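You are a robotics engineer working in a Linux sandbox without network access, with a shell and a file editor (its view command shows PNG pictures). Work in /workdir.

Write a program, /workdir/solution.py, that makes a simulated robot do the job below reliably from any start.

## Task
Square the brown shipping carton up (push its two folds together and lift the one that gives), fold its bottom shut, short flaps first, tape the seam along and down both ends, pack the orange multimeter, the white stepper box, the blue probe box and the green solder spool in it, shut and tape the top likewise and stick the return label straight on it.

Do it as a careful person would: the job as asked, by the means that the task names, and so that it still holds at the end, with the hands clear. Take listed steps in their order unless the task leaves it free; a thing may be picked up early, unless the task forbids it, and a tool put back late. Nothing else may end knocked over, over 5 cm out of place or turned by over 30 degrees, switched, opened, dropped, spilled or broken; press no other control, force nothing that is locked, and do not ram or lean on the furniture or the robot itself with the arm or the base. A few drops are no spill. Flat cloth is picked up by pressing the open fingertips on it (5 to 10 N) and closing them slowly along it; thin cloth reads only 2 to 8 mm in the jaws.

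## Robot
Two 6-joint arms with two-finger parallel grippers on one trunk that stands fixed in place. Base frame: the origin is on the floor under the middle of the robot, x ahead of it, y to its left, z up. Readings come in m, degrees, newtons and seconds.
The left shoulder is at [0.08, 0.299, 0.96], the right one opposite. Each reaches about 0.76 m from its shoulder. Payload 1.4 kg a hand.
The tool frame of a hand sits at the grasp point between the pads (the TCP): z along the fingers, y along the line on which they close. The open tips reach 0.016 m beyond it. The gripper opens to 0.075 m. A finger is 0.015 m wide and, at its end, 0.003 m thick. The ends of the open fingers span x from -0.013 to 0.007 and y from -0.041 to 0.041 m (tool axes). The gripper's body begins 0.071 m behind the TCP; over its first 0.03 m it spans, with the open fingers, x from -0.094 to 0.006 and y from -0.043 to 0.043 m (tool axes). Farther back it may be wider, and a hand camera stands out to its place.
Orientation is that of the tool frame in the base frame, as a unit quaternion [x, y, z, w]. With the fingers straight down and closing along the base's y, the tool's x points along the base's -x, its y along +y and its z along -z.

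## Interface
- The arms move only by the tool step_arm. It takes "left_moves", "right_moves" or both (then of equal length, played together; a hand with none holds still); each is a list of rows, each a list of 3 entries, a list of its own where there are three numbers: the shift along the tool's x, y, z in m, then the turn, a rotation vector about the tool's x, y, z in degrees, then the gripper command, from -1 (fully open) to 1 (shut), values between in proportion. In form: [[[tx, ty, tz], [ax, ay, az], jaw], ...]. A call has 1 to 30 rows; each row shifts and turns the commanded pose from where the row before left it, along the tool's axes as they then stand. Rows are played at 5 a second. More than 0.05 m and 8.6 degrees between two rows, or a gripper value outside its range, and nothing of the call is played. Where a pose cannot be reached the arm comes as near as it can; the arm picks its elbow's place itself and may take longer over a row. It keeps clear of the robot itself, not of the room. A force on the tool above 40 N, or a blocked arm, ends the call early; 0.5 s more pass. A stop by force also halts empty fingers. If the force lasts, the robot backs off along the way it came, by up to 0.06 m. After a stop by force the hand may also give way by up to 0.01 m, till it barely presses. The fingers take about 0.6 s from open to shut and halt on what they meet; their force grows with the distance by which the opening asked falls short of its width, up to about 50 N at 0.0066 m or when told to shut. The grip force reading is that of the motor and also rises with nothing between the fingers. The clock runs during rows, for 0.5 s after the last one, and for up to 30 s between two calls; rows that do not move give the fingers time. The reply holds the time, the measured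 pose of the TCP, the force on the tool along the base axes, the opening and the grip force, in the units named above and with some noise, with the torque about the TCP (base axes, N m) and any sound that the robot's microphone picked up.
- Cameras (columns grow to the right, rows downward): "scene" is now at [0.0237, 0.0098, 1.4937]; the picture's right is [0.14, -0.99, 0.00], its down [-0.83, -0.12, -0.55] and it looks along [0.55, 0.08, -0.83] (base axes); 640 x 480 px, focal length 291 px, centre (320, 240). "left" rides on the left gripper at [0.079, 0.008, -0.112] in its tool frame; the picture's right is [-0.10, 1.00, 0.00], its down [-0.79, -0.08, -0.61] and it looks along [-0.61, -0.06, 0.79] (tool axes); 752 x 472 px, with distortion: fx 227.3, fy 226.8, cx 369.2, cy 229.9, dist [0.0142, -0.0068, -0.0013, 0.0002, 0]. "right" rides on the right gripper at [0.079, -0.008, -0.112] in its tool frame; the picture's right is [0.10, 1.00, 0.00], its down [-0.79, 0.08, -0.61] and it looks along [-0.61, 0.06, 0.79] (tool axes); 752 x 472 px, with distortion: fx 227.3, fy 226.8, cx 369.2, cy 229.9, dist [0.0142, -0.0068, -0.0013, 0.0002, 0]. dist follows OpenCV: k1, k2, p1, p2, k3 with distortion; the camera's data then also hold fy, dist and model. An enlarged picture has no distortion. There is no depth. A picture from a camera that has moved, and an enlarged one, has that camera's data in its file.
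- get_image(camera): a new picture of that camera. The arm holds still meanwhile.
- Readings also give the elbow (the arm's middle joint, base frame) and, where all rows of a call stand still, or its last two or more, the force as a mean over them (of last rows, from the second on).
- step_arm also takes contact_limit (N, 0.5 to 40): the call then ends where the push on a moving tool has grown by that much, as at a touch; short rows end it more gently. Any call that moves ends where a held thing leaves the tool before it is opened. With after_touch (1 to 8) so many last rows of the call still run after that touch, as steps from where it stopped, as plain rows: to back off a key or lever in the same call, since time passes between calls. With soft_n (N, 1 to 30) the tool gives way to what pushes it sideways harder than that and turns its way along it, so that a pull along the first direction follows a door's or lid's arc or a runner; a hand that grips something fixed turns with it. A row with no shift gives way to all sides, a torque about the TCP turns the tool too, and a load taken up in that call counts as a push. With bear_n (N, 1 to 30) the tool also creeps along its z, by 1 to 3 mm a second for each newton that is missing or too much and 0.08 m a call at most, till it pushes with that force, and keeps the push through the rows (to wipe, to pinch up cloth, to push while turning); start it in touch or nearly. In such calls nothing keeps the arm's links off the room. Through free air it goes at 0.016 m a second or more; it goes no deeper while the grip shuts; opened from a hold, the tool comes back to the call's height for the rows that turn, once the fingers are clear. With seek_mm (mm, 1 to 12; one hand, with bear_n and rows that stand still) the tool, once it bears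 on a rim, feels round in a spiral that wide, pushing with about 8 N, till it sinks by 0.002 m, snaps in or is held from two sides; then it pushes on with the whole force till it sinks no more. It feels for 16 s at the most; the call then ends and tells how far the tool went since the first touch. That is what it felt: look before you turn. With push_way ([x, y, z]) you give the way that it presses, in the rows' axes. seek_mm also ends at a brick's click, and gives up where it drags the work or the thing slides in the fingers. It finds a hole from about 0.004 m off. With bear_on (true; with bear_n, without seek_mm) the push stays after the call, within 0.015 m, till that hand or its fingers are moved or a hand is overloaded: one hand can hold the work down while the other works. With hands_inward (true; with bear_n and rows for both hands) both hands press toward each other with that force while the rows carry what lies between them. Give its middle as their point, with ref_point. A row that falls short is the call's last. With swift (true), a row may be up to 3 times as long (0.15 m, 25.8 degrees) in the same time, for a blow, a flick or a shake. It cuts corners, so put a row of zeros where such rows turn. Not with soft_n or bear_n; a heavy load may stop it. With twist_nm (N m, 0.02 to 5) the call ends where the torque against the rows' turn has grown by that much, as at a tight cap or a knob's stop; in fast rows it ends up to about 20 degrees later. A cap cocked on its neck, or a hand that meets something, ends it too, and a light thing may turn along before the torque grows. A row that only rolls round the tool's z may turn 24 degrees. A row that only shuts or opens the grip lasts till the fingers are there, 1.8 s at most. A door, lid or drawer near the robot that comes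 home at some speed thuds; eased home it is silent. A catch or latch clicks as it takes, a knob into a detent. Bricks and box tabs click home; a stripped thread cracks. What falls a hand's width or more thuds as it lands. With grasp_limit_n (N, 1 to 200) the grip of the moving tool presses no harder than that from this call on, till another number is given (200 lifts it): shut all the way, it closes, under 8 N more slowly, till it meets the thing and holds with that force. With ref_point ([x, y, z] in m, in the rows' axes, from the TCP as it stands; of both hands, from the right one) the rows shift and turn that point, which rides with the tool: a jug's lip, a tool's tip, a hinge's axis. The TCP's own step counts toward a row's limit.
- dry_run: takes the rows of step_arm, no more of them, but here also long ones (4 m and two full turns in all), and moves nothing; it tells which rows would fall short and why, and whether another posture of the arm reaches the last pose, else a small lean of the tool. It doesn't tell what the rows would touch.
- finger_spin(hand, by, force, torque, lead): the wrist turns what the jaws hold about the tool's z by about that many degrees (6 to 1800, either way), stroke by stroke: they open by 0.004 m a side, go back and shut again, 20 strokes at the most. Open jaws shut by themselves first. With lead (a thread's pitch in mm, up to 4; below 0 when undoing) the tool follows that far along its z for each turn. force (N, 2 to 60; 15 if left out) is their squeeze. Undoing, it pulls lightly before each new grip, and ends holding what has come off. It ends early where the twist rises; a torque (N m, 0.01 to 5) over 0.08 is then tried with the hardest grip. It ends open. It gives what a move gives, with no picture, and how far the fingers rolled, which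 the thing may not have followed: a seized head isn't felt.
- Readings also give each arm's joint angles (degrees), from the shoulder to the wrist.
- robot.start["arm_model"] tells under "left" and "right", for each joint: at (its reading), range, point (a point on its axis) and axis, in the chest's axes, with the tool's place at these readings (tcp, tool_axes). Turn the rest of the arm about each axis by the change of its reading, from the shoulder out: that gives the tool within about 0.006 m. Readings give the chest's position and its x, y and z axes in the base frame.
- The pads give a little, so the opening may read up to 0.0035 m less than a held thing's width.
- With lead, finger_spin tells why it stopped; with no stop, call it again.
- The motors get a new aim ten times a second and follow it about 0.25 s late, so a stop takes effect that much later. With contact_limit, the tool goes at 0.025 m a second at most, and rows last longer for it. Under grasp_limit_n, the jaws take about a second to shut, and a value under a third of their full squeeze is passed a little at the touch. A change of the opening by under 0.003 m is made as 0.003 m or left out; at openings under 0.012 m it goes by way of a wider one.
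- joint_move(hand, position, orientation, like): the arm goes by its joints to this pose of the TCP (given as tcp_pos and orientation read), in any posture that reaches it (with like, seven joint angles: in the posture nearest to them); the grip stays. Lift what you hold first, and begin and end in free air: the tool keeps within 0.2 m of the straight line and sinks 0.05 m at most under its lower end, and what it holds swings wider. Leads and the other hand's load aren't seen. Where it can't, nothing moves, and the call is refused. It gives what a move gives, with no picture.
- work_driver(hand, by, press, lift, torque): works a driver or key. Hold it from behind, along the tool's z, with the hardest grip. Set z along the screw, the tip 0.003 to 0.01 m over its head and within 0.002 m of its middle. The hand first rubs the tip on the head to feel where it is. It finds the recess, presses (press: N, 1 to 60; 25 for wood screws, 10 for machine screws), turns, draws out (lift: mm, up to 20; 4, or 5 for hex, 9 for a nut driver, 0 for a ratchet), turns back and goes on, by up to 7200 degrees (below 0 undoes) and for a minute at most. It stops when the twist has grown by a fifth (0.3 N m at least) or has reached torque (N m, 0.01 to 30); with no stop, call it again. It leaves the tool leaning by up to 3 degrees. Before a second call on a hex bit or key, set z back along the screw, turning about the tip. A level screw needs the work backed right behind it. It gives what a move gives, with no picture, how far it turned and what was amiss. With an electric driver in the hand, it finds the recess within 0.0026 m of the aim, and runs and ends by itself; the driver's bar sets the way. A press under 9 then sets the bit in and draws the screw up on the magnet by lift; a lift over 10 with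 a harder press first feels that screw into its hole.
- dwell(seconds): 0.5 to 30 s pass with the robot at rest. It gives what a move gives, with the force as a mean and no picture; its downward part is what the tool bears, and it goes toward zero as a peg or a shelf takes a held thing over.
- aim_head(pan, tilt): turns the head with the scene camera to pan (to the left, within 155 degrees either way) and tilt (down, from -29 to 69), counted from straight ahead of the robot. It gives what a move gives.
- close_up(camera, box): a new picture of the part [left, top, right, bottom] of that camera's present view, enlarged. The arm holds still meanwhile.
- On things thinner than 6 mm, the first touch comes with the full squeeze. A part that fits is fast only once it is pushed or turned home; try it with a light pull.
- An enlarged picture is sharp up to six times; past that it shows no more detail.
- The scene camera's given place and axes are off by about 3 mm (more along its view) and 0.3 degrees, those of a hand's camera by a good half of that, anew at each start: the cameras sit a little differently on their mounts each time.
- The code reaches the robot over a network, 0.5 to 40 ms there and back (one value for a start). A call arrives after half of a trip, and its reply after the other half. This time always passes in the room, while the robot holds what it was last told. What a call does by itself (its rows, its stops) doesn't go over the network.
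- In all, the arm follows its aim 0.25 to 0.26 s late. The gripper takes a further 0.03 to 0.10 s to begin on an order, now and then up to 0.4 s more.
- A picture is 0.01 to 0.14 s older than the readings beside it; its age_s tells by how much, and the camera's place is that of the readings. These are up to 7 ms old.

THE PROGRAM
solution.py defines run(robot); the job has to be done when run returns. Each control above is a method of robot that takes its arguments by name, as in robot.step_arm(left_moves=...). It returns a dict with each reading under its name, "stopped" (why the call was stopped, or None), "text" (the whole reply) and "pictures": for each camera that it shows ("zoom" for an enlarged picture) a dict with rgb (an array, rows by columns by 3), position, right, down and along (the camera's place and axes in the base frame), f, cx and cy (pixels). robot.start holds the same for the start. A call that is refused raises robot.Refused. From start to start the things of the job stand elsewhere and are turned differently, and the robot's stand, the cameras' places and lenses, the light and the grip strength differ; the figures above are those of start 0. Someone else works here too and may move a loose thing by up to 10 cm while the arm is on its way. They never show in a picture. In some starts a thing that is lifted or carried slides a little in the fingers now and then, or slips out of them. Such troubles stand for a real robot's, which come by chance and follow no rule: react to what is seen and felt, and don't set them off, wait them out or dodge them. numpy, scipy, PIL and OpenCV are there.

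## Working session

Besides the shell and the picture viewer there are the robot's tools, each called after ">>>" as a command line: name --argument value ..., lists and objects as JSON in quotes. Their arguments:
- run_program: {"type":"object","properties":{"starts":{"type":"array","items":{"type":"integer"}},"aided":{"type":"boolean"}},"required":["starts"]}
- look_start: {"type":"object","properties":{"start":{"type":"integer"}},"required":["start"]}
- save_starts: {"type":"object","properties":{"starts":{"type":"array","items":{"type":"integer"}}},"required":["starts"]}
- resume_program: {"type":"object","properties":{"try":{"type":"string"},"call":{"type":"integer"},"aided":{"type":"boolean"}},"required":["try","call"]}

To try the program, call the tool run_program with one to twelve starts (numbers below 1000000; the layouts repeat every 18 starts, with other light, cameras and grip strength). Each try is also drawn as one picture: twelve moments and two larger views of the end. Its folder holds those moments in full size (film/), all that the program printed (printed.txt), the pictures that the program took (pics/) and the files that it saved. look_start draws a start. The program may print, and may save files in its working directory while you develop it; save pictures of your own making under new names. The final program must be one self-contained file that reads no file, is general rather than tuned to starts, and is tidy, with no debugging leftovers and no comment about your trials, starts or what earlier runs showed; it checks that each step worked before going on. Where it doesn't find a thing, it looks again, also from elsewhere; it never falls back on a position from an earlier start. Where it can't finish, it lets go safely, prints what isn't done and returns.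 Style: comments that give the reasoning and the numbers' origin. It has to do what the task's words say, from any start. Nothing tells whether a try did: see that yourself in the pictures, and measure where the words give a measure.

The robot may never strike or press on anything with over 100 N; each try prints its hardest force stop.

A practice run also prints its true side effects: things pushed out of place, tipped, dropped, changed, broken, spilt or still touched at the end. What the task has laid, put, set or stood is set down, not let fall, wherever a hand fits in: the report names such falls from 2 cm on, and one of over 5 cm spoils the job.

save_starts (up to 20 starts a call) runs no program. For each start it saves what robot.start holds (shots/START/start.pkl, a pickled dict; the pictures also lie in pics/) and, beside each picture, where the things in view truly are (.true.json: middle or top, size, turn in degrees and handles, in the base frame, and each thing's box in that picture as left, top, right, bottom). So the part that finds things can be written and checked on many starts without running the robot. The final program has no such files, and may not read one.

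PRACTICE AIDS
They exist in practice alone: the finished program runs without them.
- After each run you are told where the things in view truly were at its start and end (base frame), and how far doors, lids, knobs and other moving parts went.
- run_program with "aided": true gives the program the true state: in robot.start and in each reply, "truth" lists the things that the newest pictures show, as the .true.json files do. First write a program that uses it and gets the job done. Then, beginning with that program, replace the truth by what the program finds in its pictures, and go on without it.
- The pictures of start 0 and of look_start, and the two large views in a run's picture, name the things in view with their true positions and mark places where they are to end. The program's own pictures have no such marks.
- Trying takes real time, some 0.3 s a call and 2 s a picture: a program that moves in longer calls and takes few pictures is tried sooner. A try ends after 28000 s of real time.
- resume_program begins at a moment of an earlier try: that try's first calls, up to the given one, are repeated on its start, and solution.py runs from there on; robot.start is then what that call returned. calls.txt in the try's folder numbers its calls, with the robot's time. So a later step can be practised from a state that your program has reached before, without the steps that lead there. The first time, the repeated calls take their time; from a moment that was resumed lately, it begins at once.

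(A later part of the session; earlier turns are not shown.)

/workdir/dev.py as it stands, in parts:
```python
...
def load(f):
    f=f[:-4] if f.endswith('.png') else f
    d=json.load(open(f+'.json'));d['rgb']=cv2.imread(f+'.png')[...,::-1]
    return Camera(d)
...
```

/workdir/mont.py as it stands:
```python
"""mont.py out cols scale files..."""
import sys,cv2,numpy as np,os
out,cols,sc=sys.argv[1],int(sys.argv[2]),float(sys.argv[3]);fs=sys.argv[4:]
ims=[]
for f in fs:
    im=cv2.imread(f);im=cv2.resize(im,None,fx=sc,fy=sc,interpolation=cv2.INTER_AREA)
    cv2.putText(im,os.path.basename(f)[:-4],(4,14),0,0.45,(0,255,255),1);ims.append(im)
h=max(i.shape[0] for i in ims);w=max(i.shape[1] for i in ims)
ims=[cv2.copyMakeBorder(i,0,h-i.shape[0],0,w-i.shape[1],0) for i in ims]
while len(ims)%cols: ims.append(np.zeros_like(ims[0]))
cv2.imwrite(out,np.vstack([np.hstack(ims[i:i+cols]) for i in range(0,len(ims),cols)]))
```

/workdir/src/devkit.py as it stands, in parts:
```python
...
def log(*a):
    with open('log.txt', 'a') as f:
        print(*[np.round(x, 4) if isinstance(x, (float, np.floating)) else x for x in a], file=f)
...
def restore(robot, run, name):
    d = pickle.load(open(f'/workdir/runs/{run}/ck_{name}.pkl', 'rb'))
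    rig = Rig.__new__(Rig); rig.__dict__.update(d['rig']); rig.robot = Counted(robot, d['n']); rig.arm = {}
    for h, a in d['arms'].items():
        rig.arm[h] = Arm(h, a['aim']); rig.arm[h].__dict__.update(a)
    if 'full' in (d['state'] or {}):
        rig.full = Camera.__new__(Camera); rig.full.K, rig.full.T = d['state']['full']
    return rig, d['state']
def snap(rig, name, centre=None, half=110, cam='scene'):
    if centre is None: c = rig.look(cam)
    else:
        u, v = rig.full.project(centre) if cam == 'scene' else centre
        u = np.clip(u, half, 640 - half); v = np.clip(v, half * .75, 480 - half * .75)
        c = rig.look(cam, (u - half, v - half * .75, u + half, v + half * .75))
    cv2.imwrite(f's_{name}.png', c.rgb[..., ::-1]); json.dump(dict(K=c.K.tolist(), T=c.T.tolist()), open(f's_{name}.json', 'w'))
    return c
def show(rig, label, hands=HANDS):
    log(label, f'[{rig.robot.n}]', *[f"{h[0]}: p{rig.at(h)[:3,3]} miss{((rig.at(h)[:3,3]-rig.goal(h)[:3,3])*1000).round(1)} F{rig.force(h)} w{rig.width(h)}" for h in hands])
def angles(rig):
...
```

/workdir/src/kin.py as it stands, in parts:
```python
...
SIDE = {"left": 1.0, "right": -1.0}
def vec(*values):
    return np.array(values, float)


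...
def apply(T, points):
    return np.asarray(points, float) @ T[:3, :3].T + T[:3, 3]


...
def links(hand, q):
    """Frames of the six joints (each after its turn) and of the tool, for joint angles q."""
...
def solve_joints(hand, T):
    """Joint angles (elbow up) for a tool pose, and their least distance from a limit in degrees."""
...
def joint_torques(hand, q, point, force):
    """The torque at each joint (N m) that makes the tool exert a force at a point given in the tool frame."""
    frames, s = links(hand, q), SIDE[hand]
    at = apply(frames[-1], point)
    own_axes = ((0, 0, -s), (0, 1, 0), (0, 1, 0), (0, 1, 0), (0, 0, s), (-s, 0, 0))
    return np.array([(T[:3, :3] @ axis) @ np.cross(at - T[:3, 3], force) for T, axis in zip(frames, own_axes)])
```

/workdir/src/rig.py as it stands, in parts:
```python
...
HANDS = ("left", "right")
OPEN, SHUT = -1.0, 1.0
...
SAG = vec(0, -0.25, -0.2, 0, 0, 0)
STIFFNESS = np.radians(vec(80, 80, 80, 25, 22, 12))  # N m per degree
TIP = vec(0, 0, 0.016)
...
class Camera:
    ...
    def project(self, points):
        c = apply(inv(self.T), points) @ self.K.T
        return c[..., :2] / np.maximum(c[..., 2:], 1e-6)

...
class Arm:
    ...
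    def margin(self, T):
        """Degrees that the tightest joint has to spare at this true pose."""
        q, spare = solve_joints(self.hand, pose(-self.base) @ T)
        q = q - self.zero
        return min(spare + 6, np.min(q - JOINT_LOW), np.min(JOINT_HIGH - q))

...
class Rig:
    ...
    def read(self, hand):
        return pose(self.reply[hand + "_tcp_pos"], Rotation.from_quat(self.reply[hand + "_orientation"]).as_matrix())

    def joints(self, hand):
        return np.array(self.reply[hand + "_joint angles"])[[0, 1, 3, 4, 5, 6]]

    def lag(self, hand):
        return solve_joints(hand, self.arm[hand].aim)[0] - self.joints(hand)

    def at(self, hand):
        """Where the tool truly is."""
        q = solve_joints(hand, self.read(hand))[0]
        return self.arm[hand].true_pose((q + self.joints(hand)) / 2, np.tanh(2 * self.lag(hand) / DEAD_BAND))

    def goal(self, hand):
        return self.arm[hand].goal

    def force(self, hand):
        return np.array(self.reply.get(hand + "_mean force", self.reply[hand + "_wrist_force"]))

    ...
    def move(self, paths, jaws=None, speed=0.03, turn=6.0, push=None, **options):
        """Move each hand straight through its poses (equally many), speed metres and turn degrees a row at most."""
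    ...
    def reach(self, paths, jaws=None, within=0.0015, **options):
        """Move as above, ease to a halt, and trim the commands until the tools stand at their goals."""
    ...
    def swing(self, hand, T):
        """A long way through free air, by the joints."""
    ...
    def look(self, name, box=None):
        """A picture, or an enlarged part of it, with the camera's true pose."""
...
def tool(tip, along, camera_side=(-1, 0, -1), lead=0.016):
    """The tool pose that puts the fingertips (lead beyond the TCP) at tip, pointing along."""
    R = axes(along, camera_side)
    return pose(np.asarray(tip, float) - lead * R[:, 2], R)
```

```bash
cd /workdir && cat src/calib.py src/devkit.py build.py last.sh exp/e6.py exp/e4.py dev.py
```

```text
from rig import *


def parked(hand):
    return pose((0.24, SIDE[hand] * 0.56, 1.06), axes((0.3, SIDE[hand] * 0.3, -1), (-1, 0, 0)))


# Left-hand poses (mirrored for the right) for the self-calibration: place of the TCP, point it aims at, roll.
# They spread each joint over the range that the job uses, and stay over 0.15 m above the table.
SURVEY = [((0.36, 0.38, 0.98), (0.55, 0.15, 0.74), -30), ((0.42, 0.28, 0.91), (0.48, 0.20, 0.74), 20),
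          ((0.46, 0.22, 0.93), (0.50, -0.15, 0.80), -70), ((0.30, 0.22, 0.92), (0.62, 0.10, 0.76), 0),
          ((0.44, 0.08, 0.90), (0.48, 0.05, 0.74), -15), ((0.36, 0.05, 1.03), (0.60, 0.15, 0.76), 60),
          ((0.36, -0.06, 0.93), (0.52, -0.12, 0.74), 10), ((0.45, 0.0, 0.98), (0.62, -0.20, 0.80), -60),
          ((0.28, 0.12, 0.92), (0.48, 0.0, 0.74), 85), ((0.44, 0.16, 1.04), (0.72, 0.05, 0.88), 15)]
# The gripper's own outline in its camera's picture.
OWN_GRIPPER = np.array([[150, 472], [160, 290], [275, 170], [335, 170], [335, 300], [405, 300], [405, 170], [465, 170], [585, 290], [595, 472]])


def features(cam, on_hand):
    grey = cv2.cvtColor(cam.rgb, cv2.COLOR_RGB2GRAY)
    mask = np.ones(grey.shape, np.uint8)
    if on_hand:
        cv2.fillPoly(mask, [OWN_GRIPPER], 0)
    else:
        grey = cv2.GaussianBlur(grey, (0, 0), 0.8)
    keys, descriptors = cv2.SIFT_create(1500, 3, 0.015, 10, 1.6, True).detectAndCompute(grey, mask)
    if len(keys) < 20:
        return None
    return cam.own_rays([k.pt for k in keys]), np.sqrt(descriptors / descriptors.sum(1, keepdims=True))


def match_features(found, first_hand):
    """Pairs of rays (picture, picture, ray, ray) that show the same point."""
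    pairs = []
    for j in range(first_hand, len(found)):
        for i in range(j):
            if found[i] is None or found[j] is None:
                continue
            (rays_i, looks_i), (rays_j, looks_j) = found[i], found[j]
            distance = 2 - 2 * looks_i @ looks_j.T
            two = np.partition(distance, 1, axis=1)
            clear = np.flatnonzero(two[:, 0] < 0.6 * two[:, 1])
            if len(clear) < 12:
                continue
            a, b = rays_i[clear], rays_j[distance[clear].argmin(1)]
            good = cv2.findEssentialMat(a[:, :2] / a[:, 2:], b[:, :2] / b[:, 2:], np.eye(3), cv2.RANSAC, 0.999, 0.004)[1]
            if good is not None and good.sum() >= 12:
                good = good[:, 0] > 0
                pairs.append((np.full(good.sum(), i), np.full(good.sum(), j), a[good], b[good]))
    if not pairs:
        raise Failed("the cameras show too little to calibrate the arms")
    return [np.concatenate(column) for column in zip(*pairs)]


def survey(rig):
    """Hand-camera pictures from many postures, each with its joint readings."""
    shots = []
    for hand in HANDS:
        mirror = vec(1, SIDE[hand], 1)
        for place, target, roll in SURVEY:
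            place, target = mirror * place, mirror * target
            rig.swing(hand, pose(place, axes(target - place, (-1, 0, -1)) @ rot(UP, roll * SIDE[hand])))
            rig.reply = rig.robot.dwell(seconds=0.5)
            cam = Camera(rig.robot.get_image(camera=hand)["pictures"][hand])
            q = (rig.joints(hand) + solve_joints(hand, rig.read(hand))[0]) / 2
            shots.append(dict(hand=hand, cam=cam, q=q, heading=np.tanh(2 * rig.lag(hand) / DEAD_BAND), seat=inv(rig.read(hand)) @ cam.T))
        rig.swing(hand, parked(hand))
    return shots


def calibrate(rig, tiles, shots):
    """Fit each arm's joint zeros, base shift and camera mount so that matched rays of all cameras meet."""
    i, j, a, b = match_features([features(c, False) for c in tiles] + [features(s["cam"], True) for s in shots], len(tiles))
    # Spread of each unknown: the wrist joints err by degrees, the mounts as the robot's description says.
    one_arm = [1, 1, 1, 3, 3, 3] + [0.015] * 3 + [0.0017] * 3 + [0.18] * 3
    spread = np.array(one_arm * 2 + [0.003] * 3 + [0.3] * 3)
    head_poses = [c.T for c in tiles]

    def cameras(x):
        x = x * spread
        for k, hand in enumerate(HANDS):
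            arm, own = rig.arm[hand], x[15 * k:15 * k + 15]
            arm.zero, arm.base, arm.mount = own[:6], own[6:9], small_pose(own[9:])
        rig.head_mount = small_pose(x[30:])
        return np.array([T @ rig.head_mount for T in head_poses]
                        + [rig.arm[s["hand"]].true_pose(s["q"], s["heading"]) @ s["seat"] @ rig.arm[s["hand"]].mount for s in shots])

    def misses(x):
        T = cameras(x)
        ray_a, ray_b = np.einsum("nij,nj->ni", T[i, :3, :3], a), np.einsum("nij,nj->ni", T[j, :3, :3], b)
        between = T[j, :3, 3] - T[i, :3, 3]
        plane_a, plane_b = np.cross(between, ray_a), np.cross(between, ray_b)
        return 227 * (plane_a * ray_b).sum(1) / np.sqrt((plane_a ** 2).sum(1) + (plane_b ** 2).sum(1))

    x = np.zeros(len(spread))
    for reach in (20, 8, 3, 1.5, 1, 0.7, 0.7):
        miss = misses(x)
        slope = np.array([(misses(x + 1e-3 * e) - miss) / 1e-3 for e in np.eye(len(x))]).T
        step = np.zeros(len(x))
        for _ in range(5):
            weight = 1 / (1 + ((miss + slope @ step) / reach) ** 2)
            step = -np.linalg.solve((slope.T * weight) @ slope + np.eye(len(x)), slope.T @ (weight * miss) + x)
        x += step
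    error = np.median(np.abs(misses(x)))
    for cam, T in zip(tiles + [s["cam"] for s in shots], cameras(x)):
        cam.T = T
    for hand in HANDS:
        rig.arm[hand].goal = rig.at(hand)
    return error, len(i)
from rig import *
import pickle, os, json, time
np.set_printoptions(precision=4, suppress=True, linewidth=170)
LOG = []
def log(*a):
    with open('log.txt', 'a') as f:
        print(*[np.round(x, 4) if isinstance(x, (float, np.floating)) else x for x in a], file=f)
class Counted:
    def __init__(self, robot, n=0):
        self._r, self.n, self.start, self.Refused, self.truth = robot, n, robot.start, robot.Refused, {}
        self._note(robot.start)
    def _note(self, r):
        for t in r.get('truth', []) or []: self.truth[t['name']] = dict(t, n=self.n)
    def __getattr__(self, name):
        f = getattr(self._r, name)
        def call(**kw):
            self.n += 1
            r = f(**kw); self._note(r)
            if r.get('stopped'): log('  STOPPED call', self.n, name, r['stopped'])
            t = r.get('text', '')
            for line in t.split('\n'):
                if any(w in line.lower() for w in ('sound', 'short', 'heard', 'left the')) and name != 'dry_run': log('  NOTE call', self.n, line[:300])
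            return r
        return call
def checkpoint(name, rig, state=None):
    robot, rig.robot = rig.robot, None
    pickle.dump(dict(n=robot.n, rig={k: v for k, v in rig.__dict__.items() if k not in ('arm', 'full')}, arms={h: a.__dict__ for h, a in rig.arm.items()}, state=state), open(f'ck_{name}.pkl', 'wb'))
    rig.robot = robot
    log('CHECKPOINT', name, 'call', robot.n, 't', rig.reply['t'])
def restore(robot, run, name):
    d = pickle.load(open(f'/workdir/runs/{run}/ck_{name}.pkl', 'rb'))
    rig = Rig.__new__(Rig); rig.__dict__.update(d['rig']); rig.robot = Counted(robot, d['n']); rig.arm = {}
    for h, a in d['arms'].items():
        rig.arm[h] = Arm(h, a['aim']); rig.arm[h].__dict__.update(a)
    if 'full' in (d['state'] or {}):
        rig.full = Camera.__new__(Camera); rig.full.K, rig.full.T = d['state']['full']
    return rig, d['state']
def snap(rig, name, centre=None, half=110, cam='scene'):
    if centre is None: c = rig.look(cam)
    else:
        u, v = rig.full.project(centre) if cam == 'scene' else centre
        u = np.clip(u, half, 640 - half); v = np.clip(v, half * .75, 480 - half * .75)
        c = rig.look(cam, (u - half, v - half * .75, u + half, v + half * .75))
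    cv2.imwrite(f's_{name}.png', c.rgb[..., ::-1]); json.dump(dict(K=c.K.tolist(), T=c.T.tolist()), open(f's_{name}.json', 'w'))
    return c
def show(rig, label, hands=HANDS):
    log(label, f'[{rig.robot.n}]', *[f"{h[0]}: p{rig.at(h)[:3,3]} miss{((rig.at(h)[:3,3]-rig.goal(h)[:3,3])*1000).round(1)} F{rig.force(h)} w{rig.width(h)}" for h in hands])
def angles(rig):
    T = rig.robot.truth
    o = ''
    for k, t in T.items():
        if t['n'] != rig.robot.n: continue
        if 'now' in t: o += ''.join(w[0] for w in k.split()[3:]).upper() + ('k' if 'back' in k else '') + f"={t['now']:.0f} "
        elif k == 'brown shipping carton' or 'gun' in k: o += f"{k.split()[-1]}{t['centre']} yaw{t['yaw']} tilt{t['tilt']} "
    log('   truth', o)
"""Concatenate src parts into solution.py:  python3 build.py part1 part2 ..."""
import sys,re,os
parts=sys.argv[1:]
names=[os.path.basename(f)[:-3] for f in os.listdir('src') if f.endswith('.py')]
out=[]
for p in parts:
    f=p if p.endswith('.py') else f'src/{p}.py'
    t=open(f).read()
    t=re.sub(r'^from (%s) import .*\n'%'|'.join(names),'',t,flags=re.M)
    out.append(t.strip('\n'))
open('solution.py','w').write('\n\n\n'.join(out)+'\n')
compile(open('solution.py').read(),'solution.py','exec')
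#!/bin/bash
# show the log of the last run and make a montage of its snaps
d=$(ls -d /workdir/runs/* | tail -1); echo $d; cat $d/log.txt; tail -5 $d/printed.txt
cd /workdir; f=$(ls -tr $d/s_*.png 2>/dev/null | sort); [ -n "$f" ] && python3 mont.py pics/m.png ${1:-3} ${2:-0.7} $f
def run(robot):
    g,st=restore(robot,'008_start0','cal')
    C=vec(0.47,0.05,0.80)
    dl=vec(0.45,-0.75,-1);dr=vec(0.45,0.45,-1)
    L=lambda y,z,d=dl: tool((0.478,y,z),d)
    R=lambda y,z,d=dr: tool((0.478,y,z),d)
    g.swing('left',L(0.252,0.85));g.swing('right',R(-0.152,0.85))
    g.reach({'left':L(0.252,0.765),'right':R(-0.152,0.765)},{'left':SHUT,'right':SHUT})
    g.reach({'left':L(0.250,0.745),'right':R(-0.146,0.745)});show(g,'down')
    g.move({'left':L(0.2375,0.745),'right':R(-0.133,0.745)},speed=0.005);show(g,'push')
    for F,z in ((5,0.745),(10,0.752),(15,0.756),(20,0.756),(25,0.756),(30,0.756),(35,0.756)):
        ok=g.move({'left':[L(0.2375,0.745)]*5,'right':[R(-0.133,z)]*5},push={'left':vec(0,-F,0),'right':vec(0,F,0)});show(g,f'F{F}')
        log('    lag',g.lag('left').round(1),g.lag('right').round(1))
        snap(g,f'1_{F:02d}',C,130);angles(g)
        if not ok or g.at('right')[1,3]-g.at('left')[1,3]>-0.36: break
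    g.move({'left':[L(0.26,0.75)]*8,'right':[R(-0.15,0.8)]*8},push={'left':vec(0,0,0),'right':vec(0,0,0)});show(g,f'back')
    snap(g,f'3',C,130);angles(g)
def run(robot):
    g=Rig(Counted(robot))
    for h in HANDS: g.swing(h,parked(h))
    g.reply=g.robot.aim_head(pan=0,tilt=52)
    g.full=g.look('scene')
    tiles=[]
    for p in ((0.62,0.36,0.78),(0.62,0.05,0.8),(0.62,-0.3,0.78)):
        u,v=g.full.project(p);w=0.42*g.full.K[0,0]
        tiles.append(g.look('scene',(u-w,v-w*.75,u+w,v+w*.75)))
    shots=survey(g)
    t=time.time()
    log(calibrate(g,tiles,shots),time.time()-t)
    g.full.T=g.full.T@g.head_mount
    for h in HANDS: log(h,g.arm[h].zero,g.arm[h].base,g.arm[h].mount[:3,3],rotvec(g.arm[h].mount[:3,:3]))
    log(g.head_mount[:3,3],rotvec(g.head_mount[:3,:3]))
    pickle.dump(dict(tiles=[(c.rgb,c.K,c.T) for c in tiles],shots=[dict(s,cam=(s['cam'].rgb,s['cam'].K,s['cam'].T)) for s in shots]),open('survey.pkl','wb'))
    full=g.full; g.full=None
    checkpoint('cal',g,dict(full=(full.K,full.T)))
    rng=np.random.default_rng(0)
    D=axes((0.2,0,-1),(-1,0,0))
    g.swing('right',pose((0.35,-0.2,0.9),D))
    for i in range(8):
        T=pose(vec(0.4,-0.1,0.88)+rng.uniform(-0.07,0.07,3),D@Rotation.from_rotvec(rng.uniform(-.2,.2,3)).as_matrix())
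        g.move({'right':T});show(g,'move',['right'])
        for k in range(2): g.settle('right',tries=1);show(g,'   settle',['right'])
    # touch the table
    for x,y in ((0.33,-0.12),(0.62,-0.14)):
        g.move({'right':[pose((0.33,-0.12,0.85),D),pose((x,y,0.85),D if x<0.5 else axes((0.6,0,-1),(-1,0,0)))]},{'right':SHUT})
        R=g.goal('right')[:3,:3]
        g.move({'right':pose((x,y,0.765),R)});g.settle('right')
        for z in (0.76,0.756,0.752,0.748,0.744,0.74):
            g.move({'right':[pose((x,y,z),R)]*3});show(g,f'z {z} tip {apply(g.at("right"),(0,0,0.016))[2]:.4f}',['right'])
        g.move({'right':pose((x,y,0.85),R)})
import sys,json,pickle,glob,os
sys.path.insert(0,'/workdir/src')
from kin import *
from rig import *
np.set_printoptions(precision=4,suppress=True,linewidth=170)
def load(f):
    f=f[:-4] if f.endswith('.png') else f
    d=json.load(open(f+'.json'));d['rgb']=cv2.imread(f+'.png')[...,::-1]
    return Camera(d)
def ortho(c,x0,x1,y0,y1,z,res):
    xs=np.arange(x1,x0,-res);ys=np.arange(y1,y0,-res)
    P=np.stack([*np.meshgrid(xs,ys,indexing='ij'),np.full((len(xs),len(ys)),z)],-1)
    uv=c.project(P).astype(np.float32)
    return cv2.remap(c.rgb,uv[...,0],uv[...,1],cv2.INTER_CUBIC)
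def save(f,rgb): cv2.imwrite(f,np.ascontiguousarray(rgb[...,::-1]))
def grid(im,x1,y1,res,step=0.02):
    im=im.copy()
    for x in np.arange(np.floor(x1/step)*step,x1-im.shape[0]*res,-step):
        r=int(round((x1-x)/res));cv2.line(im,(0,r),(im.shape[1],r),(255,255,0),1);cv2.putText(im,f'{x:.2f}',(0,r-2),0,0.35,(255,255,255),1)
    for y in np.arange(np.floor(y1/step)*step,y1-im.shape[1]*res,-step):
        r=int(round((y1-y)/res));cv2.line(im,(r,0),(r,im.shape[0]),(255,255,0),1);cv2.putText(im,f'{y:.2f}',(r+1,10),0,0.35,(255,255,255),1)
    return im
def snap(f):
    f=f[:-4] if f.endswith('.png') else f
    d=json.load(open(f+'.json'));c=Camera.__new__(Camera);c.K=np.array(d['K']);c.T=np.array(d['T']);c.rgb=np.ascontiguousarray(cv2.imread(f+'.png')[...,::-1]);return c
def up(c,s):
    c2=Camera.__new__(Camera);c2.T=c.T;c2.K=c.K.copy();c2.K[:2]*=s;c2.K[:2,2]+=(s-1)/2;c2.rgb=cv2.resize(c.rgb,None,fx=s,fy=s,interpolation=cv2.INTER_CUBIC);return c2
def poly(c,P,col=(255,0,0),closed=True):
    cv2.polylines(c.rgb,[(c.project(P)*16).astype(np.int32)],closed,col,1,cv2.LINE_AA,4)
def dot(c,P,col=(0,255,0)):
    for p in np.reshape(P,(-1,3)): cv2.circle(c.rgb,tuple((c.project(p)*16).astype(int)),32,col,-1,cv2.LINE_AA,4)
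```

```bash
cd /workdir && cat runs/013_start0/log.txt; ls runs/013_start0 runs/013_start0/film; cat runs/013_start0/printed.txt | tail -20
```

```text
down [79] l: p[0.4712 0.2584 0.7568] miss[-1.4 -0.7 -0.2] F[-5.7  -1.64  1.11] w0.0 r: p[ 0.4703 -0.1511  0.7576] miss[-1.6  1.  -0.9] F[ 5.33  1.52 -3.58] w0.0
push [80] l: p[0.4697 0.2445 0.757 ] miss[-2.9 -2.  -0.1] F[ 6.9  3.2 -4.6] w0.0 r: p[ 0.4689 -0.1391  0.7567] miss[-3.  -0.1 -1.8] F[-5.5 -3.4  3.3] w0.0
F5 [81] l: p[0.472  0.2415 0.7589] miss[-0.5 -5.1  1.9] F[ 5.5  5.1 -1.8] w0.0 r: p[ 0.4699 -0.1373  0.7564] miss[-2.1  1.8 -2.1] F[-7.6 -7.1  2.9] w0.0
    lag [ 1.3 -1.4  0.7 -0.7 -1.6  1.1] [ 1.6  1.2 -1.4 -0.8 -2.3  1.4]
   truth carton[0.487, 0.126, 0.742] yaw-89.0 tilt0 LW=2 LBF=0 LTF=0 FBF=0 FTF=0 BWk=178 BBFk=0 BTFk=0 gun[0.511, -0.261, 0.769] yaw10.0 tilt0 
F10 [83] l: p[0.4665 0.2169 0.7633] miss[ -6.  -29.6   6.3] F[ 6.4  1.5 -2.8] w0.0 r: p[ 0.4637 -0.1072  0.7701] miss[-8.2 31.9  4.6] F[-1.4 -0.9 -4.5] w0.0
    lag [ 0.2 -1.1  0.5 -0.3 -1.2  0.6] [ 0.5 -1.9 -1.3  0.7 -0.9  0.8]
   truth carton[0.489, 0.146, 0.742] yaw-91.0 tilt0 LW=2 LBF=0 LTF=0 FBF=0 FTF=0 BWk=178 BBFk=0 BTFk=0 gun[0.511, -0.261, 0.769] yaw10.0 tilt0 
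back [85] l: p[0.4726 0.2638 0.7704] miss[ 0.  -5.3  8.4] F[-0.1 -0.9 -3.3] w0.0 r: p[ 0.4728 -0.148   0.8199] miss[0.9 8.1 6.4] F[-0.6  1.2 -3.3] w0.0
   truth carton[0.489, 0.146, 0.742] yaw-91.0 tilt0 LW=2 LBF=0 LTF=0 FBF=0 FTF=0 BWk=178 BBFk=0 gun[0.511, -0.261, 0.769] yaw10.0 tilt0 
runs/013_start0:
calls.txt
film
film.png
log.txt
pics
printed.txt
s_1_05.json
s_1_05.png
s_1_10.json
s_1_10.png
s_3.json
s_3.png
solution.py

runs/013_start0/film:
00_53s.png
01_53s.png
02_58s.png
03_58s.png
04_58s.png
05_64s.png
06_64s.png
07_70s.png
08_70s.png
09_70s.png
10_74s.png
11_74s.png
```

View /workdir/start0/pics/000_scene.png

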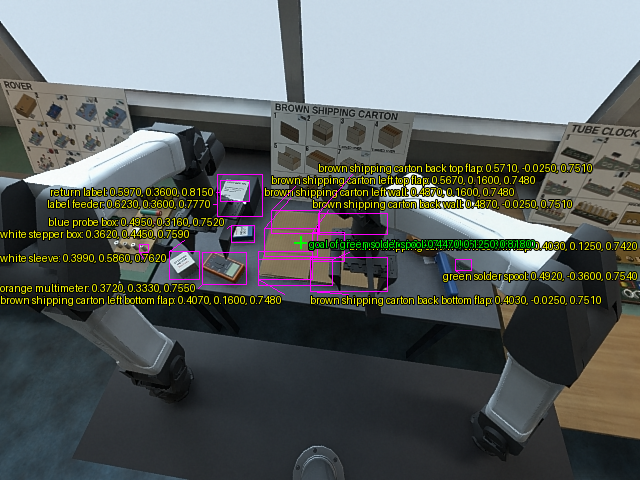

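```bash
cd /workdir && cat >> src/devkit.py <<'EOF'
def rec(rig, hands=HANDS):
    with open('rec.pkl', 'ab') as f:
        for h in hands:
            pickle.dump(dict(h=h, aim=rig.arm[h].aim, q=rig.joints(h), read=rig.read(h), F=rig.force(h), M=np.array(rig.reply[h + '_ft_torque']), mean=h + '_mean force' in rig.reply), f)
def hsnap(rig, name, hand, point, half=60):
    """close-up of a world point with a hand camera"""
    c = rig.look(hand); u, v = c.project(point)
    u = np.clip(u, half, 752 - half); v = np.clip(v, half * .628, 472 - half * .628)
    c = rig.look(hand, (u - half, v - half * .628, u + half, v + half * .628))
    cv2.imwrite(f's_{name}.png', c.rgb[..., ::-1]); json.dump(dict(K=c.K.tolist(), T=c.T.tolist()), open(f's_{name}.json', 'w'))
    return c
EOF
cat > exp/e8.py <<'EOF'
def run(robot):
    g,st=restore(robot,'008_start0','cal')
    C=vec(0.47,0.05,0.80)
    # look at the folds from the robot's side, low
    d=vec(0.5,0,-1)
    g.swing('left',tool((0.40,0.27,0.85),d));g.swing('right',tool((0.40,-0.17,0.85),d))
    g.reach({'left':tool((0.40,0.27,0.765),d),'right':tool((0.40,-0.17,0.765),d)},{'left':SHUT,'right':SHUT});rec(g)
    hsnap(g,'0_L','left',(0.41,0.236,0.745),70);hsnap(g,'0_R','right',(0.41,-0.131,0.748),70)
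    dl=vec(0.35,-0.1,-1);dr=vec(0.35,0.0,-1)
    L=lambda y,z,d=dl: tool((0.478,y,z),d)
    R=lambda y,z,d=dr: tool((0.478,y,z),d)
    log(g.arm['left'].margin(L(0.25,0.745)),g.arm['right'].margin(R(-0.14,0.745)))
    g.reach({'left':L(0.252,0.765),'right':R(-0.152,0.765)});rec(g)
    g.reach({'left':L(0.250,0.745),'right':R(-0.146,0.745)});show(g,'down');rec(g)
    g.move({'left':[L(0.250,0.743)]*3,'right':[R(-0.146,0.743)]*3},push={'left':vec(0,0,-3),'right':vec(0,0,-3)});show(g,'press');rec(g)
    g.move({'left':L(0.240,0.743),'right':R(-0.135,0.743)},speed=0.005);show(g,'push');rec(g)
    for F in (5,10,15,20,25,30):
        ok=g.move({'left':[L(0.240,0.743)]*5,'right':[R(-0.135,0.743)]*5},push={'left':vec(0,-F,-3),'right':vec(0,F,-3)})
        g.move({'left':[L(0.240,0.743)]*3,'right':[R(-0.135,0.743)]*3});show(g,f'F{F}');rec(g)
        log('    lag',g.lag('left').round(1),g.lag('right').round(1))
        if F in (5,20,30):
            hsnap(g,f'1_{F:02d}L','left',apply(g.at('left'),TIP),70);hsnap(g,f'1_{F:02d}R','right',apply(g.at('right'),TIP),70)
        g.look('scene');angles(g)
        if not ok or g.at('right')[1,3]-g.at('left')[1,3]>-0.355: break
    snap(g,f'3',C,130);angles(g)
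EOF
python3 build.py kin rig calib devkit exp/e8.py
```

```text
(no output)
```

>>> resume_program --try "008_start0" --call 69 --aided true

```text
start 0: the program ran to its end; ended at 87 s after 47 calls; force stops 0; side effects: pc carton back is still touched; pc carton left is still touched; picture: runs/014_start0/film.png
truly, at the start (base frame, m): brown shipping carton middle [0.487, 0.125, 0.742], turned -90.0 degrees; orange multimeter middle [0.372, 0.333, 0.755], turned 164.0 degrees; brown shipping carton inside top [0.447, 0.125, 0.818], turned -90.0 degrees; white stepper box middle [0.362, 0.445, 0.759], turned -40.0 degrees; blue probe box middle [0.495, 0.316, 0.752], turned -167.0 degrees; green solder spool middle [0.492, -0.36, 0.754], turned -75.0 degrees; return label middle [0.597, 0.36, 0.815], turned -90.0 degrees; brown shipping carton back bottom flap middle [0.403, -0.025, 0.751], turned to 0.0 degrees (shut 90.0, open 0.0); brown shipping carton left bottom flap middle [0.407, 0.16, 0.748], turned to 0.0 degrees (shut 90.0, open 0.0); brown shipping carton front bottom flap middle [0.403, 0.125, 0.742], turned to 0.0 degrees (shut 90.0, open 0.0); brown shipping carton back wall middle [0.487, -0.025, 0.751], turned to 178.0 degrees (shut 90.0, open 0.0); brown shipping carton left wall middle [0.487, 0.16, 0.748], turned to 2.0 degrees (shut 90.0, open 0.0); brown shipping carton left top flap middle [0.567, 0.16, 0.748], turned to 0.0 degrees (shut 90.0, open 0.0); brown shipping carton back top flap middle [0.571, -0.025, 0.751], turned to 0.0 degrees (shut 90.0, open 0.0); white sleeve middle [0.399, 0.586, 0.762], turned 90.0 degrees; label feeder middle [0.623, 0.36, 0.777], turned -90.0 degrees
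truly, at the end (base frame, m): brown shipping carton middle [0.485, 0.126, 0.742], turned -93.0 degrees; orange multimeter middle [0.372, 0.333, 0.755], turned 164.0 degrees; brown shipping carton inside top [0.445, 0.128, 0.819], turned -93.0 degrees; white stepper box middle [0.362, 0.445, 0.759], turned -40.0 degrees; blue probe box middle [0.495, 0.316, 0.752], turned -167.0 degrees; green solder spool middle [0.492, -0.36, 0.754], turned -75.0 degrees; return label middle [0.597, 0.36, 0.815], turned -90.0 degrees; brown shipping carton left wall middle [0.487, 0.161, 0.748], turned to 2.0 degrees (shut 90.0, open 0.0); brown shipping carton left bottom flap middle [0.407, 0.166, 0.748], turned to 0.0 degrees (shut 90.0, open 0.0); brown shipping carton right bottom flap middle [0.395, -0.054, 0.744], turned to -0.0 degrees (shut 90.0, open 0.0); brown shipping carton back wall middle [0.477, -0.023, 0.751], turned to 178.0 degrees (shut 90.0, open 0.0); brown shipping carton left top flap middle [0.566, 0.157, 0.748], turned to 0.0 degrees (shut 90.0, open 0.0); brown shipping carton front bottom flap middle [0.401, 0.131, 0.742], turned to 0.0 degrees (shut 90.0, open 0.0); brown shipping carton back bottom flap middle [0.393, -0.019, 0.751], turned to 0.0 degrees (shut 90.0, open 0.0); blue tape gun middle [0.511, -0.261, 0.769], turned 10.0 degrees; brown shipping carton back top flap middle [0.561, -0.028, 0.751], turned to 0.0 degrees (shut 90.0, open 0.0)
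truly, parts that move: brown shipping carton back bottom flap turns from 90 (shut) to 0 (open) degrees: 0 at the start, 0 to 0 on the way, 0 at the end; brown shipping carton left bottom flap turns from 90 (shut) to 0 (open) degrees: 0 at the start, 0 to 0 on the way, 0 at the end; brown shipping carton front bottom flap turns from 90 (shut) to 0 (open) degrees: 0 at the start, 0 to 0 on the way, 0 at the end; brown shipping carton back wall turns from 90 (shut) to 0 (open) degrees: 178 at the start, 178 to 178 on the way, 178 at the end; brown shipping carton left wall turns from 90 (shut) to 0 (open) degrees: 2 at the start, 2 to 2 on the way, 2 at the end; brown shipping carton left top flap turns from 90 (shut) to 0 (open) degrees: 0 at the start, 0 to 0 on the way, 0 at the end; brown shipping carton back top flap turns from 90 (shut) to 0 (open) degrees: 0 at the start, 0 to 0 on the way, 0 at the end; brown shipping carton front top flap turns from 90 (shut) to 0 (open) degrees: 0 at the start, 0 to 0 on the way, 0 at the end
```

```bash
cd /workdir && ./last.sh 3 0.7
```

```text
/workdir/runs/014_start0
64.1028 67.2363
down [83] l: p[0.4716 0.2508 0.7597] miss[-1.1 -0.7 -0.3] F[ 6.57  0.23 -2.02] w0.0 r: p[ 0.472  -0.1448  0.7604] miss[-0.7  1.2  0.3] F[-4.17 -2.99  2.9 ] w0.0
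press [84] l: p[0.4657 0.2514 0.7513] miss[-7.1 -0.1 -6.7] F[-0.9  0.6  5. ] w0.0 r: p[ 0.4718 -0.1445  0.7539] miss[-0.9  1.5 -4.2] F[ 0.5 -0.9  4. ] w0.0
push [85] l: p[0.4656 0.2501 0.7515] miss[-7.1  8.6 -6.6] F[-9.1  4.1  5.5] w0.0 r: p[ 0.4711 -0.1426  0.754 ] miss[-1.6 -7.6 -4.1] F[-8.4 -6.3  3. ] w0.0
F5 [87] l: p[0.4658 0.2396 0.7513] miss[-6.9 -1.9 -6.7] F[-8.14  5.02  4.22] w0.0 r: p[ 0.4671 -0.1325  0.7538] miss[-5.6  2.5 -4.3] F[-7.14 -7.01  2.45] w0.0
    lag [ 0.9  1.6 -1.  -1.5 -2.9  1.2] [ 1.1  1.4 -1.3  0.2 -2.2  1.2]
   truth carton[0.487, 0.127, 0.742] yaw-90.0 tilt0 LBF=0 LW=2 FBF=0 LTF=0 BBFk=0 BWk=178 gun[0.511, -0.261, 0.769] yaw10.0 tilt0 RBF=-0 RW=2 
F10 [94] l: p[0.466  0.2383 0.7515] miss[-6.8 -3.2 -6.5] F[-6.79  8.28  4.61] w0.0 r: p[ 0.4655 -0.131   0.7544] miss[-7.2  4.  -3.7] F[ -7.74 -10.8    1.87] w0.0
    lag [ 2.2  1.5 -1.1 -2.  -5.4  2.1] [ 2.3  1.1 -1.6 -1.4 -4.6  2.1]
   truth carton[0.487, 0.127, 0.742] yaw-91.0 tilt0 LBF=0 LW=2 FBF=0 LTF=0 BBFk=0 BWk=178 gun[0.511, -0.261, 0.769] yaw10.0 tilt0 RBF=-0 RW=2 
F15 [97] l: p[0.4658 0.2365 0.7515] miss[-6.9 -5.  -6.6] F[-7.58 11.88  4.7 ] w0.0 r: p[ 0.4641 -0.1294  0.7547] miss[-8.6  5.6 -3.4] F[ -5.65 -13.32   2.15] w0.0
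    lag [ 3.2  1.4 -1.3 -2.3 -8.3  3. ] [ 3.2  0.8 -2.  -2.8 -7.7  3.2]
   truth carton[0.487, 0.127, 0.742] yaw-91.0 tilt0 LBF=0 LW=2 FBF=0 LTF=0 BBFk=0 BWk=178 gun[0.511, -0.261, 0.769] yaw10.0 tilt0 RBF=-0 RW=2 
F20 [100] l: p[0.4674 0.2344 0.7516] miss[-5.4 -7.1 -6.4] F[-4.77 14.31  3.08] w0.0 r: p[ 0.4595 -0.1282  0.7547] miss[-13.2   6.8  -3.4] F[ -6.16 -16.94   1.96] w0.0
    lag [  4.2   1.1  -1.1  -2.6 -11.5   4. ] [  4.2   0.6  -2.4  -5.  -10.2   4.1]
   truth carton[0.486, 0.127, 0.742] yaw-92.0 tilt0 LBF=0 LW=2 FBF=0 LTF=0 BBFk=0 BWk=178 gun[0.511, -0.261, 0.769] yaw10.0 tilt0 RBF=-0 RW=2 
F25 [107] l: p[0.4678 0.2329 0.7518] miss[-5.  -8.6 -6.2] F[-2.3  17.57  3.14] w0.0 r: p[ 0.4559 -0.1271  0.7548] miss[-16.9   7.9  -3.3] F[ -5.79 -20.25   1.81] w0.0
    lag [  5.3   1.   -1.2  -2.9 -14.3   4.8] [  5.2   0.3  -2.9  -7.  -12.9   5. ]
   truth carton[0.486, 0.127, 0.742] yaw-92.0 tilt0 LBF=0 LW=2 FBF=0 LTF=0 BBFk=0 BWk=178 gun[0.511, -0.261, 0.769] yaw10.0 tilt0 RBF=-0 RW=2 
F30 [110] l: p[0.4682 0.2312 0.7521] miss[ -4.6 -10.3  -6. ] F[-5.38 21.45  2.89] w0.0 r: p[ 0.4518 -0.1256  0.7548] miss[-20.9   9.4  -3.3] F[ -6.04 -23.23   1.75] w0.0
    lag [  6.2   0.9  -1.3  -3.2 -17.5   5.7] [  6.   -0.   -3.3  -8.9 -16.    5.4]
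   truth carton[0.485, 0.126, 0.742] yaw-93.0 tilt0 LBF=0 LW=2 FBF=0 LTF=0 BBFk=0 BWk=178 gun[0.511, -0.261, 0.769] yaw10.0 tilt0 RBF=-0 RW=2 
   truth carton[0.485, 0.126, 0.742] yaw-93.0 tilt0 LBF=0 LW=2 FBF=0 LTF=0 BBFk=0 BWk=178 gun[0.511, -0.261, 0.769] yaw10.0 tilt0 BTFk=0 RBF=-0 
```

View /workdir/pics/m.png

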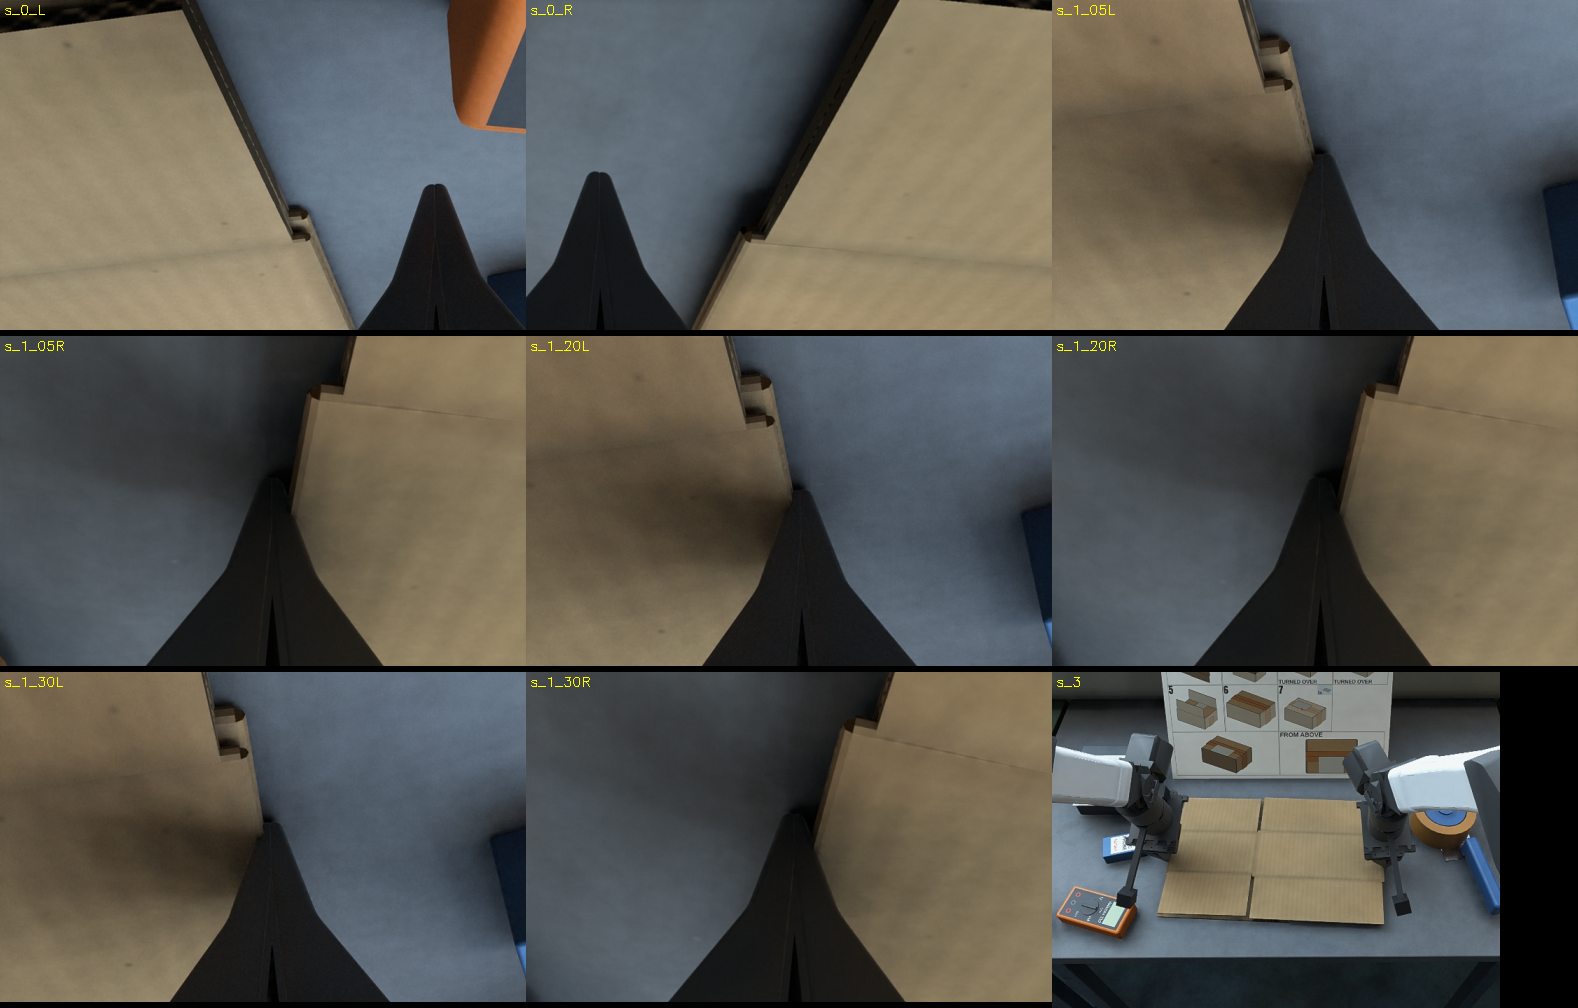

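```bash
cd /workdir && cat > stiff.py <<'EOF'
from dev import *
def recs(files):
    out=[]
    for fn in files:
        f=open(fn,'rb')
        while True:
            try: out.append(pickle.load(f))
            except EOFError: break
    return out
if __name__=='__main__':
    R=recs(glob.glob('runs/*/rec.pkl'))
    X=[];Y=[]
    for r in R:
        h=r['h'];q=r['q'];lag=solve_joints(h,r['aim'])[0]-q
        fr=links(h,q);s=SIDE[h]
        ax=((0, 0, -s), (0, 1, 0), (0, 1, 0), (0, 1, 0), (0, 0, s), (-s, 0, 0))
        tau=joint_torques(h,q,(0,0,0),-r['F'])+np.array([(T[:3,:3]@a)@(-r['M']) for T,a in zip(fr,ax)])
        X.append(lag);Y.append(tau)
        if len(R)<40: print(h[0],lag.round(1),tau.round(2))
    X=np.array(X);Y=np.array(Y)
    for j in range(6):
        A=np.c_[np.radians(X[:,j]),np.ones(len(X))];c=np.linalg.lstsq(A,Y[:,j],rcond=None)[0]
        print(j,c,np.std(A@c-Y[:,j]))
EOF
python3 stiff.py
```

```text
l [-0.3 -1.4 -1.4  1.7 -0.7 -0.7] [-0.24 -1.37 -1.19 -0.38  0.08 -0.08]
r [-0.5  1.3 -1.1  1.1  0.7 -0.7] [-0.32 -0.29 -1.96 -1.15  0.23 -0.04]
l [ 0.2  1.6 -1.5  1.5 -1.1 -0.7] [-0.02 -0.77 -2.76 -1.71 -0.03 -0.06]
r [-0.5  1.4 -1.3  1.5 -0.9 -0.8] [-0.3  -0.95 -3.05 -2.03  0.06  0.04]
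l [ 0.3 -1.4  0.6 -1.7 -0.5 -0.8] [ 0.49  0.29  2.01  1.3  -0.2  -0.03]
r [ 0.4  1.3 -0.3 -1.6  0.6  0.7] [ 0.47  0.1  -1.38 -1.23 -0.14  0.24]
l [ 0.3  1.8  0.5 -0.9 -0.3 -0.8] [ 0.27  1.61  0.64 -0.11 -0.1  -0.05]
r [ 0.4  1.4  0.7 -0.8  0.6  0.6] [ 0.35  1.56  0.86  0.04 -0.14  0.14]
l [ 0.9  2.  -1.3 -1.1 -0.4  1.3] [ 1.09  0.29 -2.6  -1.96 -0.43  0.25]
r [ 1.   1.9 -1.1  1.7  0.1  1.1] [ 1.17 -0.67 -3.14 -2.22 -0.39  0.36]
l [ 0.9  1.6 -1.  -1.5 -2.9  1.2] [ 1.48 -0.02 -2.55 -1.81 -0.55  0.23]
r [ 1.1  1.4 -1.3  0.2 -2.2  1.2] [ 1.64 -0.69 -2.9  -2.   -0.56  0.3 ]
l [ 2.2  1.5 -1.1 -2.  -5.4  2.1] [ 2.88  0.32 -2.08 -1.57 -1.11  0.38]
r [ 2.3  1.1 -1.6 -1.4 -4.6  2.1] [ 2.99 -1.35 -3.85 -2.53 -1.11  0.55]
l [ 3.2  1.4 -1.3 -2.3 -8.3  3. ] [ 4.28  0.11 -2.6  -1.87 -1.71  0.57]
r [ 3.2  0.8 -2.  -2.8 -7.7  3.2] [ 4.34 -1.09 -3.48 -2.35 -1.63  0.67]
l [  4.2   1.1  -1.1  -2.6 -11.5   4. ] [ 5.46 -0.25 -2.23 -1.59 -2.2   0.71]
r [  4.2   0.6  -2.4  -5.  -10.2   4.1] [ 5.62 -1.59 -4.33 -2.86 -2.12  0.84]
l [  5.3   1.   -1.2  -2.9 -14.3   4.8] [ 6.96  0.12 -1.48 -1.17 -2.83  0.89]
r [  5.2   0.3  -2.9  -7.  -12.9   5. ] [ 6.92 -1.85 -4.78 -3.11 -2.68  1.01]
l [  6.2   0.9  -1.3  -3.2 -17.5   5.7] [ 8.34 -0.57 -2.96 -1.94 -3.42  1.05]
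r [  6.   -0.   -3.3  -8.9 -16.    5.4] [ 8.02 -2.21 -5.45 -3.53 -3.15  1.08]Traceback (most recent call last):
  File "/workdir/stiff.py", line 14, in <module>
    h=r['h'];q=r['q'];lag=solve_joints(h,r['aim'])[0]-q
      ~^^^^^
TypeError: list indices must be integers or slices, not str
```

```bash
cd /workdir && sed -i 's/vec(80, 80, 80, 25, 22, 12)/vec(80, 80, 80, 10, 10, 10)/' src/rig.py && cat > exp/e8.py <<'EOF'
def run(robot):
    g,st=restore(robot,'008_start0','cal')
    C=vec(0.47,0.05,0.80)
    dl=vec(0.35,-0.3,-1);dr=vec(0.35,0.3,-1)
    L=lambda y,z,d=dl: tool((0.480,y,z),d)
    R=lambda y,z,d=dr: tool((0.480,y,z),d)
    g.swing('left',L(0.252,0.85));g.swing('right',R(-0.152,0.85))
    g.reach({'left':L(0.252,0.765),'right':R(-0.152,0.765)},{'left':SHUT,'right':SHUT})
    g.reach({'left':L(0.250,0.745),'right':R(-0.146,0.746)});show(g,'down');rec(g)
    g.move({'left':L(0.238,0.741),'right':R(-0.133,0.746)},speed=0.005);show(g,'push');rec(g)
    for F,z in ((5,0.746),(10,0.746),(15,0.746),(15,0.756),(15,0.766),(20,0.766),(25,0.766),(30,0.766),(30,0.776)):
        ok=g.move({'left':[L(0.238,0.741)]*5,'right':[R(-0.133,z)]*5},push={'left':vec(0,-F,-2),'right':vec(0,F,0)})
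        g.move({'left':[g.goal('left')]*3,'right':[g.goal('right')]*3});show(g,f'F{F} z{z}');rec(g)
        log('    lag',g.lag('left').round(1),g.lag('right').round(1))
        hsnap(g,f'1_{F:02d}_{z}R','right',apply(g.at('right'),TIP),70)
        g.look('scene');angles(g)
        if not ok or g.at('right')[1,3]-g.at('left')[1,3]>-0.345: break
    snap(g,f'3',C,130);angles(g)
EOF
python3 build.py kin rig calib devkit exp/e8.py
```

```text
(no output)
```

>>> resume_program --try "008_start0" --call 69 --aided true

```text
start 0: the program ran to its end; ended at 86 s after 45 calls; force stops 0; side effects: pc carton left is still touched; picture: runs/015_start0/film.png
truly, at the start (base frame, m): brown shipping carton middle [0.487, 0.125, 0.742], turned -90.0 degrees; orange multimeter middle [0.372, 0.333, 0.755], turned 164.0 degrees; brown shipping carton inside top [0.447, 0.125, 0.818], turned -90.0 degrees; white stepper box middle [0.362, 0.445, 0.759], turned -40.0 degrees; blue probe box middle [0.495, 0.316, 0.752], turned -167.0 degrees; green solder spool middle [0.492, -0.36, 0.754], turned -75.0 degrees; return label middle [0.597, 0.36, 0.815], turned -90.0 degrees; brown shipping carton back bottom flap middle [0.403, -0.025, 0.751], turned to 0.0 degrees (shut 90.0, open 0.0); brown shipping carton left bottom flap middle [0.407, 0.16, 0.748], turned to 0.0 degrees (shut 90.0, open 0.0); brown shipping carton front bottom flap middle [0.403, 0.125, 0.742], turned to 0.0 degrees (shut 90.0, open 0.0); brown shipping carton back wall middle [0.487, -0.025, 0.751], turned to 178.0 degrees (shut 90.0, open 0.0); brown shipping carton left wall middle [0.487, 0.16, 0.748], turned to 2.0 degrees (shut 90.0, open 0.0); brown shipping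 carton left top flap middle [0.567, 0.16, 0.748], turned to 0.0 degrees (shut 90.0, open 0.0); brown shipping carton back top flap middle [0.571, -0.025, 0.751], turned to 0.0 degrees (shut 90.0, open 0.0); white sleeve middle [0.399, 0.586, 0.762], turned 90.0 degrees; label feeder middle [0.623, 0.36, 0.777], turned -90.0 degrees
truly, at the end (base frame, m): brown shipping carton middle [0.488, 0.121, 0.742], turned -90.0 degrees; orange multimeter middle [0.372, 0.333, 0.755], turned 164.0 degrees; brown shipping carton inside top [0.448, 0.121, 0.818], turned -90.0 degrees; white stepper box middle [0.362, 0.445, 0.759], turned -40.0 degrees; blue probe box middle [0.495, 0.316, 0.752], turned -167.0 degrees; green solder spool middle [0.492, -0.36, 0.754], turned -75.0 degrees; return label middle [0.597, 0.36, 0.815], turned -90.0 degrees; brown shipping carton left wall middle [0.487, 0.157, 0.748], turned to 2.0 degrees (shut 90.0, open 0.0); brown shipping carton right wall middle [0.489, -0.064, 0.744], turned to 2.0 degrees (shut 90.0, open 0.0); brown shipping carton right bottom flap middle [0.409, -0.064, 0.744], turned to -0.1 degrees (shut 90.0, open 0.0); brown shipping carton left bottom flap middle [0.408, 0.156, 0.748], turned to 0.0 degrees (shut 90.0, open 0.0); brown shipping carton back wall middle [0.489, -0.028, 0.751], turned to 178.0 degrees (shut 90.0, open 0.0); brown shipping carton left top flap middle [0.567, 0.157, 0.748], turned to 0.0 degrees (shut 90.0, open 0.0); brown shipping carton right top flap middle [0.569, -0.063, 0.744], turned to -0.1 degrees (shut 90.0, open 0.0); blue tape gun middle [0.511, -0.261, 0.769], turned 10.0 degrees; brown shipping carton back bottom flap middle [0.405, -0.029, 0.751], turned to 0.1 degrees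 (shut 90.0, open 0.0)
truly, parts that move: brown shipping carton back bottom flap turns from 90 (shut) to 0 (open) degrees: 0 at the start, 0 to 0.1 on the way, 0.1 at the end; brown shipping carton left bottom flap turns from 90 (shut) to 0 (open) degrees: 0 at the start, 0 to 0 on the way, 0 at the end; brown shipping carton front bottom flap turns from 90 (shut) to 0 (open) degrees: 0 at the start, 0 to 0 on the way, 0 at the end; brown shipping carton back wall turns from 90 (shut) to 0 (open) degrees: 178 at the start, 178 to 178 on the way, 178 at the end; brown shipping carton left wall turns from 90 (shut) to 0 (open) degrees: 2 at the start, 2 to 2 on the way, 2 at the end; brown shipping carton left top flap turns from 90 (shut) to 0 (open) degrees: 0 at the start, 0 to 0 on the way, 0 at the end; brown shipping carton back top flap turns from 90 (shut) to 0 (open) degrees: 0 at the start, 0 to 0 on the way, 0 at the end; brown shipping carton front top flap turns from 90 (shut) to 0 (open) degrees: 0 at the start, 0 to 0 on the way, 0 at the end
```

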